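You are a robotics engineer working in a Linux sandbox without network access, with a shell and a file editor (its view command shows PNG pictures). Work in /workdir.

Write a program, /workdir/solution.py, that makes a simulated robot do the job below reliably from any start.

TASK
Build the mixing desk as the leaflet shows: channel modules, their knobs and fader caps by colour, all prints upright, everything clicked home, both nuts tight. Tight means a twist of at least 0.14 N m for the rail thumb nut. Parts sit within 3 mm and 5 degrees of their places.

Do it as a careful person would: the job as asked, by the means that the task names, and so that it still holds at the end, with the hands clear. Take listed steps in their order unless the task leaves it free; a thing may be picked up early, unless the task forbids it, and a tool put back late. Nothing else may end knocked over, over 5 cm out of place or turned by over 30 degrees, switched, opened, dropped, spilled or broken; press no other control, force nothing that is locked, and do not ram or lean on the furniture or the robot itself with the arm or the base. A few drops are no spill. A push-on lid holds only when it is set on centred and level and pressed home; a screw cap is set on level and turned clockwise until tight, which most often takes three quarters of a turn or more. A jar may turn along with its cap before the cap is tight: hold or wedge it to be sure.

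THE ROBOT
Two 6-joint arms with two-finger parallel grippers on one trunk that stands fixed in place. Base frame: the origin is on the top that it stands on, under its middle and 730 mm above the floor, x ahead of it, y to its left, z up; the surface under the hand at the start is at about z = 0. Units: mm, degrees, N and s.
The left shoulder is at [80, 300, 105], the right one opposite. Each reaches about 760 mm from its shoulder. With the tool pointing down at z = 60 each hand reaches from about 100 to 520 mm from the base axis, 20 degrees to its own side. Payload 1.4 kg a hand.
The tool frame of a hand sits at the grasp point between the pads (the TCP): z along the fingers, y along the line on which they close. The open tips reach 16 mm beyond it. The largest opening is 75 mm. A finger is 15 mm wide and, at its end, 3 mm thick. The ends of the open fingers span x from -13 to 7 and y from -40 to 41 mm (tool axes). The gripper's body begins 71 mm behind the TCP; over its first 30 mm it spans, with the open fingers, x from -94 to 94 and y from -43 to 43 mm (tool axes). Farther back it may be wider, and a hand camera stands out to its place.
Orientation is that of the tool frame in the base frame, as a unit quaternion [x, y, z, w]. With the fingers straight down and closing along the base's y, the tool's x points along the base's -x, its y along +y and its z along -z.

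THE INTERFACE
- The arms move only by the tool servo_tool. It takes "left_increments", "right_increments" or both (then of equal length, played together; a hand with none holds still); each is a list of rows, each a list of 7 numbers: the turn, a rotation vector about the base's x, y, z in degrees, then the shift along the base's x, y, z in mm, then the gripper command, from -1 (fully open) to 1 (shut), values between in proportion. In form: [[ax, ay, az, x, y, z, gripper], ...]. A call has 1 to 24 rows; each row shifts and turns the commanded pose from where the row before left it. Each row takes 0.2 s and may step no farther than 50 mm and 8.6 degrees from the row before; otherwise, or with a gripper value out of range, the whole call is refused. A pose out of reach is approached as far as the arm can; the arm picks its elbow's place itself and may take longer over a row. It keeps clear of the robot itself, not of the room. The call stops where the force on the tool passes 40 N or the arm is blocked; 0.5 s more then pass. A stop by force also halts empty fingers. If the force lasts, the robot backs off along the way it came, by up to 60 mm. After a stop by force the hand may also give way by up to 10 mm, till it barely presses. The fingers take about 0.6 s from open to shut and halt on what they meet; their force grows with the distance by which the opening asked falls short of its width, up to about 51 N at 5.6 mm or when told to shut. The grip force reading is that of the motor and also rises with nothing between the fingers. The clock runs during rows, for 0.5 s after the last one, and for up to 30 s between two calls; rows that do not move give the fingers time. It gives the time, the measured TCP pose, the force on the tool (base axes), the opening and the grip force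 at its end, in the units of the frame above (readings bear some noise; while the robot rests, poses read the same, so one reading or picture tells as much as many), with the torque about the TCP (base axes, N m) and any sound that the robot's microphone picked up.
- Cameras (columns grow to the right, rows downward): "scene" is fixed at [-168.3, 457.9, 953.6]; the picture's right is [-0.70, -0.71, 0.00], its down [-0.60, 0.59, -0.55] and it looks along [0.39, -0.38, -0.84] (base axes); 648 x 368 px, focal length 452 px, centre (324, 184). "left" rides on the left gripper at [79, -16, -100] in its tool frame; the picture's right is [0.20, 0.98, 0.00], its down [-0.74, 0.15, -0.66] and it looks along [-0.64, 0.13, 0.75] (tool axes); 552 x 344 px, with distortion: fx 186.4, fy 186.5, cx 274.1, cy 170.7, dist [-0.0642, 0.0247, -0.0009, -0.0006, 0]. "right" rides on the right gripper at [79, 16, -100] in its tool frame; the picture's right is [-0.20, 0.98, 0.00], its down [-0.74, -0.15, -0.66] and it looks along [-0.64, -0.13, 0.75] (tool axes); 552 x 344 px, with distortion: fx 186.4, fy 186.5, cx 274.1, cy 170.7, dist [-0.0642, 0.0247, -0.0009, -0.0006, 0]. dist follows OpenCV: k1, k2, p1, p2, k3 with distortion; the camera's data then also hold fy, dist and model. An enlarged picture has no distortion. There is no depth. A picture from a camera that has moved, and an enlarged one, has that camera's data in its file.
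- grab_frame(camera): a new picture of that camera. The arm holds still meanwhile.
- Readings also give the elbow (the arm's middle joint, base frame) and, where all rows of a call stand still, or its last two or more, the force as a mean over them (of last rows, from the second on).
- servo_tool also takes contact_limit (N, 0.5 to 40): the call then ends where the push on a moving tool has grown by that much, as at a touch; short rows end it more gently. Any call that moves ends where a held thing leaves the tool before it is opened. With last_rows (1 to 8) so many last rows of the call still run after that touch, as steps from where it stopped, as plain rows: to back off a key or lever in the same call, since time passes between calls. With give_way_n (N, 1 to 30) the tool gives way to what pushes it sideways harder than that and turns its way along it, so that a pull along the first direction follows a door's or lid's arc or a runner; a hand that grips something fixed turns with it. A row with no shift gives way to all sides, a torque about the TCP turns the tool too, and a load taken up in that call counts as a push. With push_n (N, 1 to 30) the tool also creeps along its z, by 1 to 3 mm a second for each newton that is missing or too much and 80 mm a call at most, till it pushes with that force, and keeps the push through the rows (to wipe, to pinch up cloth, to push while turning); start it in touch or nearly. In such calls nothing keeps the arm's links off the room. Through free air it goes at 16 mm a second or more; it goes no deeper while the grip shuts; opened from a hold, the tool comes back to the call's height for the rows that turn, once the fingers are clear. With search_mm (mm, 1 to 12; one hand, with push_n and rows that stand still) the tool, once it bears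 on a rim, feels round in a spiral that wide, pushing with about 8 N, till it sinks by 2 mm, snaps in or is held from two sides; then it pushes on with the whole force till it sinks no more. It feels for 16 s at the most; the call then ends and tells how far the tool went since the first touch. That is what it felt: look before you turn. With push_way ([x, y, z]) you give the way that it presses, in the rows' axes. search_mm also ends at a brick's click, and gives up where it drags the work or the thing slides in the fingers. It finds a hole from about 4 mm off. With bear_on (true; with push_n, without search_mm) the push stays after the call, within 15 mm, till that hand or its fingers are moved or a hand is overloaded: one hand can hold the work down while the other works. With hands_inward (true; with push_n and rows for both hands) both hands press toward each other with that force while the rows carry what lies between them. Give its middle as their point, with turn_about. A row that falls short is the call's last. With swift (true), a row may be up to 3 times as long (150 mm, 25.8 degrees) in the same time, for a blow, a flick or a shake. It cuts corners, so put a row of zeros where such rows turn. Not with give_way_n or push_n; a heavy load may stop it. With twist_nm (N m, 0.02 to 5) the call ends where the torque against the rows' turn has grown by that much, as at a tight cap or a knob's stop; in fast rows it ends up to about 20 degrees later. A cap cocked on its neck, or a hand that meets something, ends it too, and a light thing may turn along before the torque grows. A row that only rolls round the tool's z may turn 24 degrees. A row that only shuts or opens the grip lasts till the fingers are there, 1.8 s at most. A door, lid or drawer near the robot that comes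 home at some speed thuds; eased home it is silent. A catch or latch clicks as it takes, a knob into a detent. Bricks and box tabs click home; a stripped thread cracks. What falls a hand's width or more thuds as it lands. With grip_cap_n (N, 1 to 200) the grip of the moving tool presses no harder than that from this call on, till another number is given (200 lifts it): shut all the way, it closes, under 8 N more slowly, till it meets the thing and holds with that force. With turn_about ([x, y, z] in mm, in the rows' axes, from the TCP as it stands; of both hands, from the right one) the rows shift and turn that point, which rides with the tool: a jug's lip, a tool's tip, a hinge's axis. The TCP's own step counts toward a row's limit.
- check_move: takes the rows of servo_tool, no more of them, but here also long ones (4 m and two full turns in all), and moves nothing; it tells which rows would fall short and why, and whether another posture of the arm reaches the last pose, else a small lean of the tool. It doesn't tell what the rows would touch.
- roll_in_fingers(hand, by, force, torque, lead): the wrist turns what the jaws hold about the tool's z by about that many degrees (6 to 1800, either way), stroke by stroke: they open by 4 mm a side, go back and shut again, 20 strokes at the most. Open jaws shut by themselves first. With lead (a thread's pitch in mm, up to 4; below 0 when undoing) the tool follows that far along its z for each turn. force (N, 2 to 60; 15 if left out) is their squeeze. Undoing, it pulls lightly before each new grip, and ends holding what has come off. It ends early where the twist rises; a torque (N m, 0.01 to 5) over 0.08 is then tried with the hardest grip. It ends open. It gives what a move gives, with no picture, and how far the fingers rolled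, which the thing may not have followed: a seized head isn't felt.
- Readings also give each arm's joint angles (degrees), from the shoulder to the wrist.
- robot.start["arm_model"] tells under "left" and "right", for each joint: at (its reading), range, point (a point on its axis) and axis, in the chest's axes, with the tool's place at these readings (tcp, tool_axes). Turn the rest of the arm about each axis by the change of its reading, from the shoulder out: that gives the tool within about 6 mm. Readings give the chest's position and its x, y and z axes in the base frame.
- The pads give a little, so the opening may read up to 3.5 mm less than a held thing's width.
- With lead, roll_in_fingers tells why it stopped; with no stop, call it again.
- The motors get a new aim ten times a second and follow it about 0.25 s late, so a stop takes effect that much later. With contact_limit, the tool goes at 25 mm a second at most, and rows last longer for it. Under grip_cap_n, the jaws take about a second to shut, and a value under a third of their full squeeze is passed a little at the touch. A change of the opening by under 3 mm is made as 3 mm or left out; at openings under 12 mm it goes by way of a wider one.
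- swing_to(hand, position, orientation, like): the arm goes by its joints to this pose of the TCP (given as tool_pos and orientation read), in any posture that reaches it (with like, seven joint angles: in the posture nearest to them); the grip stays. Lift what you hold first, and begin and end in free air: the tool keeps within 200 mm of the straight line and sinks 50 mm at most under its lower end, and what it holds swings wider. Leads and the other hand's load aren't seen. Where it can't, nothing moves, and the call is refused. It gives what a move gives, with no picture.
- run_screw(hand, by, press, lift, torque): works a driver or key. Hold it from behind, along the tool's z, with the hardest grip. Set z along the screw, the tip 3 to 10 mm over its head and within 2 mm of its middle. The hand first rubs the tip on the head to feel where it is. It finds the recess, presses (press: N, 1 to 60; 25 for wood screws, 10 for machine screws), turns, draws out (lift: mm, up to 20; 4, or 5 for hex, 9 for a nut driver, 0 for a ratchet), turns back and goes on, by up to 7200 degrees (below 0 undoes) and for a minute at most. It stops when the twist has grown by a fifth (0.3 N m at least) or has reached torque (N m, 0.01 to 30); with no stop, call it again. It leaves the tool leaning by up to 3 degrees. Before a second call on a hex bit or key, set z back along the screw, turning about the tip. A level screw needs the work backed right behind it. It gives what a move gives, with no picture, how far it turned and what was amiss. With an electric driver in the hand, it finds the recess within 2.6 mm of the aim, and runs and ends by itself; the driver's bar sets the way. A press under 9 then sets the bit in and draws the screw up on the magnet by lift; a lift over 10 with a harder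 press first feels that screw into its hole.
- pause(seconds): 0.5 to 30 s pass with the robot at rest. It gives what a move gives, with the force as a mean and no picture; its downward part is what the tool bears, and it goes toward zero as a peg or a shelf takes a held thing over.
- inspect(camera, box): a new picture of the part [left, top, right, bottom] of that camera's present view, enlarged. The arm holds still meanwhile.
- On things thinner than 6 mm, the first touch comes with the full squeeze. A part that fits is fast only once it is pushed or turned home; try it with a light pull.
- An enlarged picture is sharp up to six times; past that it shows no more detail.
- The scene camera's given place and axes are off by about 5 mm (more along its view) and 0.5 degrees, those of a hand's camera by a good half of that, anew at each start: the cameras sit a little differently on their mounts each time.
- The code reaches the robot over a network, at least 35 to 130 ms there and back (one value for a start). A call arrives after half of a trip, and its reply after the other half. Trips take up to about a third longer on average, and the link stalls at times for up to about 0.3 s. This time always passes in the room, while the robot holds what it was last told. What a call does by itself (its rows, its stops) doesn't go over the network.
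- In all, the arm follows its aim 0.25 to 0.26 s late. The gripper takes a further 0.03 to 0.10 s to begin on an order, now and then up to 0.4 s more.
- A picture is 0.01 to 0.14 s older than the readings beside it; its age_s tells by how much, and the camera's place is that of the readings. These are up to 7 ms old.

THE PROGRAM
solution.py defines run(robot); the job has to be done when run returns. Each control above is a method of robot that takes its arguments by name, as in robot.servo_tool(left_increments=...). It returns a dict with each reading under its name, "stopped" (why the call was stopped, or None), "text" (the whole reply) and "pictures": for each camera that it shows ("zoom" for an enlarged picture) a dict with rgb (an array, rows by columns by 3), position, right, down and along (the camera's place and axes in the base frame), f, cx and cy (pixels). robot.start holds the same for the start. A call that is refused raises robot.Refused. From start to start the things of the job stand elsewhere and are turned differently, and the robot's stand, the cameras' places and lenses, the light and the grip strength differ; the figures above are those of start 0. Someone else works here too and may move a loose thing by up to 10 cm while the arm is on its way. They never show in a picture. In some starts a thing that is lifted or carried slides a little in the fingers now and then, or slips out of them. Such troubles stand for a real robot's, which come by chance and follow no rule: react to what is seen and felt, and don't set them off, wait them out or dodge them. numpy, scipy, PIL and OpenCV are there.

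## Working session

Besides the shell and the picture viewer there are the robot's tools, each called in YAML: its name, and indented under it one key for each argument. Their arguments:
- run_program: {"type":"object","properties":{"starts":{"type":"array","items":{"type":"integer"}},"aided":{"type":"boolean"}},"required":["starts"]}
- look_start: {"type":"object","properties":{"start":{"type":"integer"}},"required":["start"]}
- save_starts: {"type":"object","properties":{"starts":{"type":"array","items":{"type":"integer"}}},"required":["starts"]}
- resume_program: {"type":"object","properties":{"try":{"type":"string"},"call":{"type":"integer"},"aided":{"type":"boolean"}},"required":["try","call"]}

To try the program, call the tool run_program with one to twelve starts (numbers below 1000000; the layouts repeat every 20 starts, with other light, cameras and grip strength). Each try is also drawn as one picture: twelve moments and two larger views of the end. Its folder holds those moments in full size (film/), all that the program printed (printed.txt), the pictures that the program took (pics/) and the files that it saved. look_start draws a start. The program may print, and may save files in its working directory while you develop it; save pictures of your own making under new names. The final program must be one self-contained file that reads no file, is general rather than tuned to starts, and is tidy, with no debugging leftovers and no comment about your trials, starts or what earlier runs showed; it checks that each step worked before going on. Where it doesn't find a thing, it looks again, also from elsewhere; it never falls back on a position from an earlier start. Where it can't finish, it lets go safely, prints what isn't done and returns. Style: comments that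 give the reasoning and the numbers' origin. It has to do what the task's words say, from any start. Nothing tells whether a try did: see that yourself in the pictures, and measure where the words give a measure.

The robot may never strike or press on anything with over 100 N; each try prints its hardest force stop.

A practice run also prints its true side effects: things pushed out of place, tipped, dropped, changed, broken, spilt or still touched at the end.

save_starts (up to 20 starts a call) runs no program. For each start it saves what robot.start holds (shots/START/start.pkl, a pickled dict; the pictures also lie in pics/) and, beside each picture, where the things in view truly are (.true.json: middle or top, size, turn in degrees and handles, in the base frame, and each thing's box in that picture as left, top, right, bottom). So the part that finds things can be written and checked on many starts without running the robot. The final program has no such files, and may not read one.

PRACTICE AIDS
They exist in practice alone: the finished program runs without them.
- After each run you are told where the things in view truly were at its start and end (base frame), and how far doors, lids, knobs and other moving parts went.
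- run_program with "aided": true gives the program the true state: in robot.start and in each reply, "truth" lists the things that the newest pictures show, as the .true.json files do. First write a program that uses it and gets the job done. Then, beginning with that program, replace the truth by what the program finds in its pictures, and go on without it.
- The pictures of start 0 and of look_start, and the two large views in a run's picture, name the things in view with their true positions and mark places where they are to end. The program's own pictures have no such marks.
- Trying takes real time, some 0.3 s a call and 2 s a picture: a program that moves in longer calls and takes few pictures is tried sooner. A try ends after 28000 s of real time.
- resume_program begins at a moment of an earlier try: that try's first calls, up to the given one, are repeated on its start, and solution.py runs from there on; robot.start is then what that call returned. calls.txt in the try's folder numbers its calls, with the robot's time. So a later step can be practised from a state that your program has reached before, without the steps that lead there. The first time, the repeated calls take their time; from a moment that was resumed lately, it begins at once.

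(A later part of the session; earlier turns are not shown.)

```bash
cd /workdir; cat src/40_arm.py
```

```text
# --------------------------------------------------------------------------
# The arms
# --------------------------------------------------------------------------

# Axes, links and ranges as in robot.start["arm_model"]. The joints are waist,
# shoulder, elbow, wrist pitch, wrist side tilt and roll.
AXES = (Z, Y, Y, Y, X, Z)
LINKS = (at(20, 0, 0), at(0, 0, 264), at(-60, 0, 245), at(0, 0, 74), HERE, at(44, 0, 166.3))
LOWEST, HIGHEST = np.array([[-148, -88, 16, -88, -88, -118], [148, 118, 175, 88, 88, 118]])
SHOULDER = np.eye(6)[1]
# Drawn in, with the fingers down and as high as the wrist then allows.
TUCKED = np.array([0.0, 0, 92, 85, 0, 0])
WIDEST, TIP = 75.0, 16.0
UPPER_ARM = Shape([box((-50, 50), (-50, 50), (-300, 50))], pitch=400)
# What the readings miss, as standard deviations: the joints' zeros, their sag
# under the hand's weight, the pose of the arm's foot and the camera's mount.
ERRORS = np.array([0.1, 2, 2, 3, 3, 3] + [0.3] * 6 + [1, 1, 4, 30, 30, 12] + [0.5] * 3 + [2.5] * 3)
# What even the calibrated readings miss: backlash and the links' bending.
PLAY = leeway(0.12, 0.5)


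def chain(q):
    """The frames of shoulder, elbow, wrist, knuckle (twice) and tool, from the arm's foot."""
    links = (turn(axis, q[..., i]) @ LINKS[i] for i, axis in enumerate(AXES))
    return list(itertools.accumulate(links, np.matmul))


def solve(T):
    """The joint angles for tool poses given from the arm's foot; nan where there are none."""
    knuckle = apply(T, -place(LINKS[5]))
    waist = np.arctan2(knuckle[..., 1], knuckle[..., 0])
    M = turn(Z, -np.degrees(waist)) @ T
    pitch = np.arctan2(M[..., 0, 2], M[..., 2, 2]) % (2 * np.pi)
    out, up = norm(knuckle[..., :2]) - 20 - 74 * np.sin(pitch), knuckle[..., 2] - 74 * np.cos(pitch)
    upper, fore = 264, np.hypot(245, 60)
    with np.errstate(invalid="ignore"):
        bend = np.arccos((out ** 2 + up ** 2 - upper ** 2 - fore ** 2) / (2 * upper * fore))
    shoulder = np.arctan2(out, up) - np.arctan2(fore * np.sin(bend), upper + fore * np.cos(bend))
    elbow = bend + np.arctan2(60, 245)
    side, roll = np.arcsin(np.clip(-M[..., 1, 2], -1, 1)), np.arctan2(M[..., 1, 0], M[..., 1, 1])
    return np.degrees(np.stack([waist, shoulder, elbow, pitch - shoulder - elbow, side, roll], -1))


def spare_range(q):
    """Degrees to the nearest end of a joint's range; negative out of reach."""
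    return np.nan_to_num(np.minimum(q - LOWEST, HIGHEST - q).min(-1), nan=-99)


def loads(q):
    """The lever of the hand's weight about each joint, as a share of a long one."""
    frames = chain(q)
    mass = apply(frames[5], (-29, 0, -96))
    levers = [dot(np.cross(Z, mass - place(F)), F[..., :3, :3] @ axis)
              for F, axis in zip([HERE] + frames, AXES)]
    return np.stack(levers, -1) / (1, 400, 300, 150, 70, 15)


@functools.cache
def hand_shape(opening):
    """Fingers, body and drive in the tool frame."""
    # z, back edge, inner and outer face of a finger, from its tip to its root.
    levels = ((TIP, -4.9, 0, 2.5), (-9.6, -26.4, 0.6, 7.5), (-38, -51, 2.2, 19.6),
              (-49.3, -74, 2.9, 24.4), (-62, -96, 2, 27))
    rings = [[rectangle((back, 7), sorted(side * (opening / 2 + t) for t in faces), z)
              for side in (-1, 1)] for z, back, *faces in levels]
    solids = [Solid(root, tip) for tips, roots in zip(rings, rings[1:])
              for tip, root in zip(tips, roots)]
    solids += [box((-97, 9), (-44, 44), (-88, -62)), drum((31, 31), (-166, -88), (-44, 0), 8)]
    return Shape(solids, pitch=50)


def balls(points, radius):
    return np.c_[points, np.full(len(points), radius)]


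@functools.cache
def hand_balls(opening, sign):
    """The hand as rows of x, y, z and radius, densest at the fingertips."""
    solids = hand_shape(opening).solids
    camera = np.array([87, -18 * sign, -110])
    return np.vstack([balls(s.skin(4), 0) for s in solids[:2]]
                     + [balls(s.skin(12), 2) for s in solids[2:4]]
                     + [balls(s.skin(20), 7) for s in solids[4:]]
                     + [balls(np.linspace((-20, 0, -130), camera, 6), 14), balls([camera], 24)])


@functools.cache
def lookouts():
    """Joint angles that hold the hand, pointing more or less down, above all parts."""
    low, high = np.array([[-115, -25, 35, 45, -35, -112], [115, 55, 130, 85, 35, 112]])
    q = np.random.default_rng(0).uniform(low, high, (60000, 6))
    T = chain(q)[5]
    return q[(abs(T[:, 2, 3] - 95) < 55) & (T[:, 2, 2] < -0.72) & (norm(T[:, :2, 3]) > 130)][:6000]


def camera_pose(picture):
    axes = np.c_[picture["right"], picture["down"], picture["along"]]
    return at(picture["position"]) @ nudge(np.r_[rotvec(axes), 0, 0, 0])


class Arm:
    """One arm: its readings, its calibration against the desk and its moves.

    Joint angles are always readings or commands; poses are always true ones.
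    """

    def __init__(self, robot, name):
        self.robot, self.name, self.sign = robot, name, 1 if name == "left" else -1
        self.foot = self.stand = at(60, 300 * self.sign, 105)
        self.errors, self.doubt, self.sightings = np.zeros(24), np.diag(ERRORS), []
        # What the last picture of the desk says is still amiss just where the hand is.
        self.shift, self.clicks = HERE, 0
        self.note(robot.start)
        self.aim, self.span, self.load = self.q, WIDEST, np.zeros((0, 4))
        self.lens, self.cast = robot.start["pictures"][name], np.ones(3)
        self.mount = inv(self.foot @ chain(self.q)[5]) @ camera_pose(self.lens)

    def note(self, reply):
        def reading(what):
            return np.array(reply[f"{self.name}_{what}"], float)

        j, mirror = reading("joint angles"), -self.sign
        q = np.array([mirror * j[0], j[1], j[3], j[4], mirror * (j[5] - 90), mirror * j[6]])
        # The tool's place is given more finely than the angles are.
        T = chain(q)[5]
        finer = solve(at(reading("tool_pos") - place(self.foot @ T)) @ T)
        self.q = finer if abs(finer - q).max() < 0.5 else q
        self.opening = float(reading("opening"))
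        self.force, self.torque = (self.stand[:3, :3] @ reading(r) for r in ("ft_force", "torque"))
        self.listen(reply)

    def listen(self, reply):
        sounds = [line for line in reply["text"].splitlines() if line.startswith("heard")]
        self.clicks += any("snap" in line or "click" in line for line in sounds)
        return reply

    # Where the arm truly is

    def base(self, errors):
        return self.shift @ nudge(errors[12:18], place(self.stand)) @ self.stand

    def frames(self, q, errors=None):
        e = self.errors if errors is None else errors
        base = self.base(e)
        return [base @ F for F in chain(q + e[:6] + e[6:12] * loads(q))]

    def camera(self, q, errors=None):
        e = self.errors if errors is None else errors
        return self.frames(q, e)[5] @ self.mount @ nudge(e[18:])

    def joints(self, T):
        q = solve(inv(self.base(self.errors)) @ T) - self.errors[:6]
        return q - self.errors[6:12] * loads(q)

    @property
    def tool(self):
        return self.frames(self.q)[5]

    def misses(self, q, seen, errors):
        """The steps by which desks seen from the camera lie off the true one, and their
        slopes against the errors."""
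        def steps(e):
            desk = self.camera(q, e) @ seen
            return np.concatenate([rotvec(desk), place(desk)], -1)

        now = steps(errors)
        return now, np.stack([steps(errors + 0.01 * e) - now for e in np.eye(24)], -1) * 100

    def spread(self):
        """How far the desk may seem to lie off its place in a picture taken now."""
        J = self.misses(self.q, inv(self.camera(self.q)), self.errors)[1] @ self.doubt
        return np.linalg.cholesky(J @ J.T + 4 * PLAY ** 2)

    def learn(self, view, desk):
        """Add a fit of the desk and estimate the errors anew from all fits so far."""
        self.shift = HERE
        scatter = inv(desk.information + 1e-4 * np.eye(6)) + PLAY ** 2
        self.sightings.append((self.q, inv(view.T) @ desk.T, inv(np.linalg.cholesky(scatter))))
        q, seen, whiten = (np.array(column) for column in zip(*self.sightings))
        trust = np.ones(len(q))
        for _ in range(3):
            miss, slope = self.misses(q, seen, self.errors)
            J = (whiten @ slope * trust[:, None, None]).reshape(-1, 24) * ERRORS
            miss = dot(whiten, miss[:, None])
            doubt = inv(J.T @ J + np.eye(24))
            change = -doubt @ (J.T @ (miss * trust[:, None]).ravel() + self.errors / ERRORS)
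            self.errors = self.errors + ERRORS * change
            # A fit that disagrees with the rest by over four deviations counts less.
            left = miss + (whiten @ slope) @ (ERRORS * change)
            trust = 1 / np.sqrt(1 + dot(left, left) / 16)
        self.doubt = ERRORS[:, None] * np.linalg.cholesky(doubt)

    def anchor(self, view, desk):
        """Take the hand to be just where a fit of the desk, made in this posture, puts it."""
        self.shift = inv(desk.T) @ view.T @ inv(self.camera(self.q)) @ self.shift

    # Pictures

    def look(self, blockers, point=None, radius=0.0):
        """The whole view, or as large a one as shows a ball about the point."""
        T = self.camera(self.q)
        frames = self.frames(self.q)
        blockers = [*blockers, (UPPER_ARM, frames[1]),
                    (hand_shape(round(self.opening + 1)), frames[5])]
        view = View(self.lens, T)
        half = view.size / 2
        zoom = 1 if point is None else half[1] * norm(point - view.eye) / view.focal[1] / radius
        if zoom < 1.1:
            picture = self.listen(self.robot.grab_frame(camera=self.name))["pictures"][self.name]
        else:
            half = half / min(zoom, 6)
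            middle = np.clip(view.project(point), half, view.size - half)
            window = np.r_[middle - half, middle + half].tolist()
            reply = self.listen(self.robot.inspect(camera=self.name, box=window))
            picture = reply["pictures"]["zoom"]
        view = View(picture, T, blockers)
        view.rgb /= self.cast
        return view

    # Moves

    def clearance(self, room, q, hand):
        """The least gap between the room and the forearm or the balls that ride on the tool,
        or between those and the upper arm."""
        frames = self.frames(q)
        elbow, wrist, knuckle = (place(F) for F in frames[1:4])
        links = np.concatenate([np.linspace(elbow, wrist, 7, axis=-2),
                                np.linspace(wrist, knuckle, 3, axis=-2)], -2)
        points = np.concatenate([apply(frames[5], hand[:, :3]), links], -2)
        own = apply(inv(frames[1]) @ frames[5], hand[:, :3])
        own[..., 2] -= np.clip(own[..., 2], -264, 0)
        return np.minimum(room.gaps(points, np.r_[hand[:, 3], np.full(10, 42)]).min(-1),
                          (norm(own) - hand[:, 3] - 40).min(-1))

    def play(self, path, rest=1, **options):
        """Command a list of joint angles row by row, then so many rows of rest."""
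        path = np.vstack([self.aim, *path, *[path[-1]] * rest])
        T = chain(path)[5]
        rows = np.c_[rotvec(T[1:] @ inv(T[:-1])), np.diff(place(T), axis=0),
                     np.full(len(T) - 1, 1 - 2 * self.span / WIDEST)].round(4)
        for first in range(0, len(rows), 24):
            reply = self.robot.servo_tool(
                **{f"{self.name}_increments": rows[first:first + 24].tolist()}, **options)
            self.note(reply)
            if reply["stopped"]:
                self.aim = self.q
                raise Setback(f"the {self.name} arm was stopped: {reply['stopped']}")
        self.aim = path[-1]

    def glide(self, T, pace=10, gain=1.0, **options):
        """Move the tool straight to a pose nearby, by so many mm a row.

        The command moves by what is left to go, so that repeated calls take up
        the few mm by which the joints' friction holds the tool back.
        """
        now = self.tool
        step = gain * step_of(T @ inv(now), place(now))
        count = int(1 + max(norm(step[:3]) / 6, norm(step[3:]) / pace))
        line = [nudge(step * k / count, place(now)) @ now for k in range(count + 1)]
        q = self.joints(np.array(line))
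        path = self.aim + q[1:] - q[0]
        if spare_range(path).min() < -1.5:
            raise Setback(f"the {self.name} arm cannot reach")
        self.play(path, **options)

    def settle(self, T, tolerance):
        """Glide on till the readings put the fingertips where T has them."""
        for _ in range(4):
            if norm(apply(self.tool, TIP * Z) - apply(T, TIP * Z)) < tolerance:
                break
            self.glide(T, gain=0.85)

    def lower(self, by):
        self.glide(at(0, 0, -by) @ self.tool)

    def grip(self, span):
        self.span = float(np.clip(span, 0, WIDEST))
        self.play([self.aim])

    def follow(self, corners, pace=35):
        """Go through joint angles in free air, by so many mm a row."""
        self.play(stepped([self.aim, *corners], pace, 7.5)[1:])
        # At rest the joints stand about where they are commanded. Leaning towards
        # their readings mends what is not known of the command after a stop.
        self.aim = (self.aim + self.q) / 2

    def waypoints(self, ends):
        """The two ends of a way, the same raised or drawn in, and lookouts between them."""
        tucked = np.c_[ends[:, 0], np.tile(TUCKED[1:], (2, 1))]
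        detours = norm(lookouts()[:, None] - ends).sum(1)
        stops = np.vstack([*(ends - lift * SHOULDER for lift in (0, 5, 12, 22)),
                           self.joints(at(0, 0, 30) @ self.frames(ends)[5]),
                           tucked, tucked - 20 * SHOULDER,
                           lookouts()[np.argsort(detours)[:1500:50]]])
        return stops[spare_range(stops) >= min(spare_range(ends).min(), 0)]

    def travel(self, room, goal):
        """Go to the joint angles by the shortest way that stays clear. The legs between
        waypoints are checked only as they come into question."""
        if spare_range(goal) < -1.5:
            raise Setback(f"the {self.name} arm cannot reach")
        hand = np.vstack([hand_balls(round(max(self.opening, self.span)), self.sign), self.load])
        ends = np.array([self.aim, goal])
        tight, tips = self.clearance(room, ends, hand), place(self.frames(ends)[5])
        stops, lack, least = self.waypoints(ends), {}, {}
        cost = norm(stops[:, None] - stops) + 3
        while True:
            before, legs = shortest_path(cost, indices=0, return_predecessors=True)[1], [(1, 1)]
            while legs[0][0]:
                legs.insert(0, (before[legs[0][0]], legs[0][0]))
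            legs.pop()
            if set(legs) <= set(lack):
                break
            for leg in set(legs) - set(lack):
                path = stepped(stops[list(leg)], 10, 4)
                gaps = self.clearance(room, path, hand)
                # 24 mm allow for corners cut at speed; near its ends a way may be as tight as they.
                need = (tight - 3 + norm(place(self.frames(path)[5])[:, None] - tips) / 4).min(1)
                lack[leg], least[leg] = max((np.minimum(need, 24) - gaps).max(), 0), gaps.min()
                cost[leg] += 10 * lack[leg] + 3 * lack[leg] ** 2
        if min(map(least.get, legs)) < min(tight.min() - 5, 2):
            raise Setback(f"the {self.name} arm finds no clear way")
        self.shift = HERE
        self.follow([stops[k] for _, k in legs], 35 if max(map(lack.get, legs)) < 8 else 10)


def stepped(corners, shift, angle):
    """A path through joint angles with steps of the tool of at most so many mm and degrees."""
    path = [corners[0]]
    for a, b in zip(corners, corners[1:]):
        T = chain(np.linspace(a, b, 13))[5]
        steps = 12 * max(norm(np.diff(place(T), axis=0)).max() / shift,
                         norm(rotvec(T[1:] @ inv(T[:-1]))).max() / angle)
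        path += list(np.linspace(a, b, int(np.ceil(steps - 1e-6)) + 1)[1:])
    return np.array(path + [corners[-1]] * (len(path) == 1))
```

```bash
cd /workdir; cat src/50_bench.py src/55_blobs.py
```

```text
# --------------------------------------------------------------------------
# The work place: finding the desk, calibrating against it, choosing views
# --------------------------------------------------------------------------

DESK, FURNITURE = desk_shape(), board_shape()
# The desk's dark grey top shows each camera's colour cast.
DESK_TOP, DESK_GREY = 10.0 * np.mgrid[-9:10, -13:14, :1].reshape(3, -1).T, (62, 65, 70)
# The leaflet on its easel, and the wall behind the board.
BACKDROP = Shape([Solid(rectangle((165.5, 344), (-184, 237), BOARD),
                        rectangle((307, 344), (-184, 237), 229)),
                  box((344, 400), (-900, 900), (TABLE, 700))], pitch=2000)
# From an arm's foot: its plate and waist, and what it takes up when it is parked.
PEDESTAL = Shape([box((-36, 42), (-104, 104), (-115, -97)), drum((52, 52), (-115, 45), sides=12)],
                 pitch=400)
PARKED = Shape([box((-60, 340), (-60, 60), (-115, 380))], pitch=800)
PARKING = 70
# From the base frame: the mast between the arms.
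MAST = Shape([drum((58, 58), (-10, 40), sides=12), drum((46, 46), (40, 90), sides=12),
              drum((32, 32), (90, 700), sides=12)], pitch=800)


def spot_desk(view, top):
    """A rough pose of the desk, whose top lies at about that height.

    The picture is laid flat and matched with the light marks on the desk. An
    uncalibrated camera is off by some degrees, so its lean is searched too.
    """
    cell, half = 2.5, 180
    bright = np.clip(view.rgb.max(-1), 0, 255).astype(np.uint8)
    marks = np.clip(bright - cv2.medianBlur(bright, 21).astype(np.float32), 0, 60)
    grid = cell * np.moveaxis(np.mgrid[-half:half, -half:half, :1][..., 0], 0, -1)
    ahead = view.eye + 200 * view.T[:3, 2]
    patterns = {}
    for yaw in range(-20, 21, 4):
        pattern = np.zeros((104, 124), np.float32)
        for mark in (m for m in DESK.marks if m.light >= 0):
            ring = apply(turn(Z, yaw), mark.outline)[:, 1::-1] / cell + (62, 52)
            cv2.fillPoly(pattern, [np.rint(16 * ring).astype(np.int32)], 0.6 + 0.4 * mark.light,
                         shift=4)
        patterns[yaw] = cv2.GaussianBlur(pattern, (0, 0), 1.2)
    # Some grain keeps blank stretches from matching by chance.
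    grain = np.random.default_rng(0).uniform(0, 8, grid.shape[:2]).astype(np.float32)
    guesses = []
    for pitch, roll, rise in itertools.product((-3.5, 0, 3.5), (-3.5, 0, 3.5), (-14, 0, 14)):
        plane = nudge(np.array([pitch, roll, 0, 0, 0, rise]), view.eye) @ at(ahead[:2], top)
        pixels = view.project(apply(plane, grid)).astype(np.float32)
        flat = cv2.GaussianBlur(cv2.remap(marks, pixels, None, cv2.INTER_LINEAR), (0, 0), 0.8)
        for yaw, pattern in patterns.items():
            _, match, _, (column, row) = cv2.minMaxLoc(
                cv2.matchTemplate(flat + grain, pattern, cv2.TM_CCOEFF_NORMED))
            guesses.append((match, plane @ at(grid[row + 52, column + 62]) @ turn(Z, yaw)))
    guesses.sort(key=lambda guess: -guess[0])
    fits = [fit([(DESK, T)], view, leeway(2, 6)) for _, T in guesses[:3]]
    return fit([(DESK, max(fits, key=merit).T)], view, leeway(1.5, 4), np.zeros(3))


def good_desk(found):
    return found.score > 0.5 and found.length > 700


class Bench:
    """The two arms and all that is known to stand around them."""

    def __init__(self, robot, parts):
        self.arms = [Arm(robot, "left"), Arm(robot, "right")]
        self.parts, self.chance = parts, np.random.default_rng(1)
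        self.fixtures, self.floor = [], None

    def in_reach(self, points):
        """Which places of the table a hand can get at."""
        feet = np.array([place(arm.stand)[:2] for arm in self.arms])
        near = norm(points[..., None, :2] - feet).min(-1) < 640
        return near & (points[..., 0] > feet[:, 0].mean() - 80) & (points[..., 0] < 315)

    def other(self, arm):
        return self.arms[arm is self.arms[0]]

    def furnish(self):
        feet = [arm.base(arm.errors) for arm in self.arms]
        mast = at((place(feet[0]) - place(feet[1])) / 2) @ feet[1]
        mast[:3, :3] = self.arms[0].stand[:3, :3]
        self.fixtures = [(DESK, HERE), (FURNITURE, HERE), (BACKDROP, HERE),
                         (MAST, mast @ at(-60, 0, -105)), *((PEDESTAL, F) for F in feet)]
        self.floor = Room(self.fixtures + [(p.shape, p.T) for p in self.parts if p.seated])

    def placed(self, but=None):
        return [(p.shape, p.T) for p in self.parts if p.T is not None and p is not but]

    def things(self, but=None):
        return self.fixtures + self.placed(but)

    def room(self, arm, but=None):
        """What an arm has to keep clear of while the other is parked."""
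        other = self.other(arm)
        parked = other.base(other.errors) @ turn(Z, PARKING * other.sign)
        return Room([*self.placed(but), (PARKED, parked)], self.floor)

    def parking(self, arm):
        return np.r_[PARKING * arm.sign, TUCKED[1:]]

    def parked(self, arm):
        return abs(arm.q - self.parking(arm)).max() < 3

    def park(self, arm):
        if not self.parked(arm):
            arm.travel(self.room(arm), self.parking(arm))

    def go(self, arm, goal, but=None):
        self.park(self.other(arm))
        arm.travel(self.room(arm, but), goal)

    def viewpoint(self, arm, point, wish, distance, but=None):
        """The cheapest lookout that shows a point from about that far, and its cost.

        wish gives a further cost for joint angles and the places of the camera.
        """
        q = lookouts()
        C = arm.camera(q)
        local = apply(inv(C), point)
        slope = abs(local[:, :2] / np.maximum(local[:, 2:], 1) - (0, -0.1)) / (1.0, 0.6)
        steep = angle_between(place(C) - point, Z)
        cost = (slope.max(1) ** 2 + (steep / 35) ** 2 + ((norm(local) - distance) / 70) ** 2
                + abs(q - arm.q).max(1) / 150 + wish(q, place(C)) + 99 * (slope.max(1) > 1))
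        best = np.argsort(cost)[:300]
        room, hand = self.room(arm, but), hand_balls(round(arm.span), arm.sign)
        above = np.r_[point[:2], max(point[2], room.height_at(point)) + 3]
        hidden = hand_shape(round(arm.span)).hides(
            apply(arm.mount, local[best]), place(arm.mount), 10)
        fine = ~hidden & room.shows(above, place(C[best]))
        fine &= arm.clearance(room, q[best], hand) > 30
        return (cost[best][fine][0], q[best][fine][0]) if fine.any() else (np.inf, None)

    def visit(self, point, wish, distance, but=None):
        """Bring the better placed camera to look at a point; returns its arm, if any."""
        offers = []
        for arm in self.arms:
            cost, q = self.viewpoint(arm, point, wish, distance, but)
            offers.append((cost + 0.5 * self.parked(arm), q, arm))
        _, q, arm = min(offers, key=lambda offer: offer[0])
        if q is not None:
            self.go(arm, q)
            return arm

    def sweep(self, centre, size, margin):
        """Wide views that between them show a rectangle of the table, then a margin round it."""
        def outside(points):
            return norm(np.maximum(abs(points - centre)[:, :2] - np.divide(size, 2), 0))

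        def whim(q, eyes):
            return self.chance.uniform(0, 1, len(q))

        cells = np.mgrid[-500:340:30, -890:900:30, :1].reshape(3, -1).T.astype(float)
        cells[:, 2] = self.floor.height_at(cells) + 8
        cells = cells[self.in_reach(cells) & (self.floor.gaps(cells, np.zeros(1)) > 15)
                      & (cells[:, 2] < 10) & (outside(cells) < margin)]
        focus = place(min(self.arms, key=self.parked).tool)
        while len(cells):
            first = np.argmin(outside(cells) + 0.3 * norm(cells - focus))
            focus = cells[norm(cells - cells[first]) < 160].mean(0)
            arm = self.visit(focus, whim, 260)
            done = norm(cells - cells[first]) < 35
            if arm:
                view = arm.look(self.things())
                done |= view.shows_well(cells)
                yield arm, view
            cells = cells[~done]

    def find_desk(self):
        """Swing the drawn-in arms about until one sees the desk; from then on all is placed
        from it. Nothing is known yet of what stands where, so the hands go up first."""
        for arm in self.arms:
            arm.follow([arm.aim - 8 * SHOULDER, np.r_[arm.aim[0], TUCKED[1:]]])
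        for waist, arm in itertools.product((-35, 0, -60, 30), self.arms):
            arm.follow([np.r_[waist * arm.sign, TUCKED[1:]]])
            desk = spot_desk(arm.look([]), -TABLE)
            arm.follow([self.parking(arm)])
            if good_desk(desk):
                yaw = rotvec(desk.T)[2]
                for each in self.arms:
                    each.stand = inv(at(place(desk.T)[:2], -TABLE) @ turn(Z, yaw)) @ each.foot
                return self.furnish()
        raise Setback("the desk is not to be seen")

    def calibrate(self, arm):
        """Look at the desk in postures that differ as much as they can."""
        def novelty(q, eyes):
            apart = [norm((q - known) / (40, 25, 25, 25, 20, 60)) for known, *_ in arm.sightings]
            return -1.5 * np.min(apart, 0) if apart else self.chance.uniform(0, 1, len(q))

        greys = []
        for _ in range(16):
            _, q = self.viewpoint(arm, np.zeros(3), novelty, 260)
            if q is None:
                break
            self.go(arm, q)
            view = arm.look(self.placed(), np.zeros(3), 150)
            desk = (fit([(DESK, HERE)], view, arm.spread(), np.zeros(3)) if arm.sightings
                    else spot_desk(view, 0))
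            if arm.sightings and not good_desk(desk):
                desk = spot_desk(view, 0)
            if good_desk(desk):
                # Once more from close by, so that the first guess does not pull on it.
                arm.learn(view, fit([(DESK, desk.T)], view, leeway(1, 3), np.zeros(3), False))
                greys.append(np.median(view.paint(apply(desk.T, DESK_TOP)), 0))
            if len(arm.sightings) >= 8:
                tint = np.median(unit(np.array(greys) / DESK_GREY), 0)
                arm.cast = tint / tint.mean()
                return self.furnish()
        raise Setback(f"the {arm.name} arm could not be calibrated")


# --------------------------------------------------------------------------
# Searching for parts
# --------------------------------------------------------------------------

# middle: a point at the height of the board that lines up with it; way: its long axis.
Blob = namedtuple("Blob", "tone middle way radius")


def blobs(view, wanted, thorough):
    """Patches of paint, then clusters of edges, that no known thing explains.

    wanted tells which points of the table are of interest. A thorough search
    also looks at what lies on top of known things.
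    """
    rows, columns = np.indices(view.size[::-1])
    ground = at_height(view.eye, view.rays(np.c_[columns.ravel(), rows.ravel()]), BOARD)
    ground = ground.reshape(view.rgb.shape)
    free, lines = wanted(ground), np.zeros(ground.shape[:2], np.uint8)
    for shape, T in view.blockers:
        if shape is FURNITURE or thorough and shape.marks:
            edges = view.edges(shape, T)
            half = edges.across[:, ::-1] * (1, -1) * (norm(edges.gain) * edges.length / 2)[:, None]
            ends = np.stack([edges.pixel - half, edges.pixel + half], 1)
            cv2.polylines(lines, np.rint(ends).astype(np.int32), False, 1, 7)
        else:
            # The robot's own parts are modelled more roughly than the kit.
            margin = disc(3 if shape.marks else 9)
            free &= cv2.dilate(view.covered((s, T) for s in shape.solids), margin) == 0
    masks = {tone: mask & free for tone, mask in view.tones.items()}
    change = np.stack([cv2.Sobel(view.rgb, -1, k, 1 - k) / 8 for k in (0, 1)], -1)
    strength = norm(change).max(-1) / (cv2.blur(view.rgb.mean(-1), (7, 7)) + 20)
    masks[None] = (strength > 1.2 * CLEAR_EDGE) & free & (lines == 0)
    found = []
    for tone, mask in masks.items():
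        mask = cv2.morphologyEx(mask.view(np.uint8), cv2.MORPH_CLOSE, disc(2 if tone else 4))
        count, labels = cv2.connectedComponents(cv2.morphologyEx(mask, cv2.MORPH_OPEN, disc(1)))
        for label in range(1, count):
            points = ground[labels == label][:, :2].astype(np.float32)
            middle, sides, angle = cv2.minAreaRect(points)
            if len(points) >= 15 and min(sides) > 5 and max(sides) > 9:
                found.append(Blob(tone, np.r_[middle, BOARD], angle + 90 * (sides[1] > sides[0]),
                                  np.hypot(*sides) / 2))
    return found


def could_be(part, blob):
    """Whether paint and size allow it. Seen from above, a knob shows hardly any paint."""
    size = blob.radius / part.shape.radius
    if blob.tone:
        return blob.tone == part.tone and 0.35 < size < 2.2
    return ((part.tone not in TONES or isinstance(part, Knob))
            and (0.15 if part.long else 0.5) < size < 2.5)


def guesses(part, blob, view, floor, turns):
    """Poses in which the part, in one of these turns from upright, would make that blob."""
    axis = np.ptp(part.shape.corners, axis=0).argmax()
    ray, poses = unit(blob.middle - view.eye), []
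    # Only a piece of a long part may have shown.
    slack = max(part.shape.radius - 15 - blob.radius, 0) * part.long
    shifts = np.linspace(-slack, slack, 1 + 2 * int(slack / 20 + 0.7)) * (slack > 6)
    for R, yaw in itertools.product(turns, range(0, 360, 180 if part.long else 30)):
        R = turn(Z, blob.way - 90 * axis + yaw) @ R
        if all(abs(R - seen @ part.same).max((1, 2)).min() > 0.2 for seen in poses):
            poses.append(R)
    for R, shift in itertools.product(poses, shifts):
        rise = apply(part.lying(R, np.zeros(3)), part.shape.centre)[2]
        # Near the board's edge it may lie on either level.
        for ground in {floor.ground(view.eye + 7 * aside, ray, rise) for aside in (X, Y, -X, -Y)}:
            middle = at_height(view.eye, ray, ground + rise) + shift * turn(Z, blob.way)[:3, 0]
            yield part.lying(R, np.r_[middle[:2], ground])


def best_fit(part, view, poses):
    """Search roughly from each pose, then fit from the four that promise most."""
    spread, rough = leeway(1.5 + 130 / part.shape.radius, 2.5 + part.shape.radius / 16), []
    for T in poses:
        edges, pivot = view.edges(part.shape, T), apply(T, part.shape.centre)
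        if len(edges.pixel) >= 12:
            z, share = search(view, edges, pivot, spread)
            rough.append(((share - 0.2) * edges.weight @ edges.length, nudge(spread @ z, pivot) @ T))
    rough.sort(key=lambda guess: -guess[0])
    fits = [part.marked_down(view, fit([(part.shape, T)], view, spread / 2)) for _, T in rough[:4]]
    return max(fits, key=merit, default=None)


def recognise(view, blob, parts, floor, thorough):
    """The part that explains the blob best, with its fit. Upright is tried first, then the
    other ways to lie, and for painted parts or in a thorough search also leaning ones."""
    leaning = [turn(axis, angle) for axis in (X, Y) for angle in range(30, 360, 30)]
    stages = (lambda part: part.rests[:1], lambda part: part.rests[1:],
              lambda part: leaning * bool(blob.tone or thorough) * (not part.long))
    found = []
    for stage in stages:
        for part in {id(p.shape): p for p in parts[::-1] if could_be(p, blob)}.values():
            best = best_fit(part, view, guesses(part, blob, view, floor, stage(part)))
            if (best and part.credible(view, best, 0.7) and part.wears_its_tone(view, best.T)
                    and weakest_side(view, part.shape, best.T) > 0.42):
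                found.append((merit(best), part, best))
        if any(best.score > part.least_score + 0.1 for _, part, best in found):
            break
    return max(found, key=lambda entry: entry[0], default=(0, None, None))[1:]


class Scout(Bench):
    """Finds the loose parts."""

    def missing(self):
        return [part for part in self.parts if part.T is None]

    def identify(self, arm, view, thorough):
        """Enlarge all that a wide view does not explain and try the missing parts on it."""
        def enlarged(point, radius):
            return arm.look(self.things(), point, radius + 15)

        for part in self.missing():
            if part.holder is not None and view.shows_well(place(part.holder)[None] + 20 * Z)[0]:
                zoom = enlarged(apply(part.holder, part.shape.centre), part.shape.radius)
                found = fit([(part.shape, part.holder)], zoom, leeway(1, 1.5))
                if part.credible(zoom, found, 0.7):
                    self.note(arm, part, zoom, found, view)
        for blob in blobs(view, self.in_reach, thorough):
            parts = [part for part in self.missing() if could_be(part, blob)]
            ray = unit(blob.middle - view.eye)
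            middle = at_height(view.eye, ray, self.floor.ground(view.eye, ray, 8) + 8)
            if view.hidden(middle[None])[0] or norm(middle - view.eye) > 450:
                continue
            picture = view
            part, found = recognise(view, blob, [p for p in parts if p.long], self.floor, thorough)
            short = [p for p in parts if not p.long]
            if short and not part:
                picture = enlarged(middle, max(blob.radius, *(p.shape.radius for p in short)))
                part, found = recognise(picture, blob, short, self.floor, thorough)
            if part:
                self.note(arm, part, picture, found, view)

    def note(self, arm, part, picture, found, view):
        """Take down a part found in a picture, and strike it off the wide view."""
        part.adopt(picture, found, self.floor)
        if part.T is not None and (picture is view or not picture.inside(
                picture.project(apply(part.T, part.shape.corners))).all()):
            self.inspect(arm, part)
        if part.T is not None:
            view.blockers.append((part.shape, part.T))

    def survey(self, wanted, centre, size):
        """Search about a rectangle till the wanted parts are found; twice, then everywhere."""
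        for margin, thorough in ((130, False), (130, True), (2000, True)):
            for arm, view in self.sweep(centre, size, margin):
                self.identify(arm, view, thorough)
                if all(part.T is not None for part in wanted):
                    return

    def inspect(self, arm, part):
        """Look at a part from where the arm is; forget its place if it is not there."""
        view = arm.look(self.things(but=part), part.middle, part.shape.radius + 12)
        if not part.study(view, self.floor):
            part.forget()
        return part.T is not None

    def confirm(self, part, views=0):
        """Look at a part from so many sides, and from up to four till it is sure which way
        round it is."""
        bearings = []

        def elsewhere(q, eyes):
            aside = eyes - part.middle
            apart = [angle_between(aside[:, :2], bearing) for bearing in bearings]
            return ((angle_between(aside, Z) - 45) / 12) ** 2 - np.min(apart or [0], 0) / 25

        while part.T is not None and len(bearings) < (views if part.sure else 4):
            arm = self.visit(part.middle, elsewhere, 220, but=part)
            if not arm:
                break
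            bearings.append(place(arm.camera(arm.q))[:2] - part.middle[:2])
            self.inspect(arm, part)

    def find(self, part):
        """Know where a part is and which way round."""
        self.confirm(part)
        if part.T is None:
            self.survey([part], part.last_seen, (100, 100))
            self.confirm(part)
        if part.T is None:
            raise Setback("it is not to be found")
```

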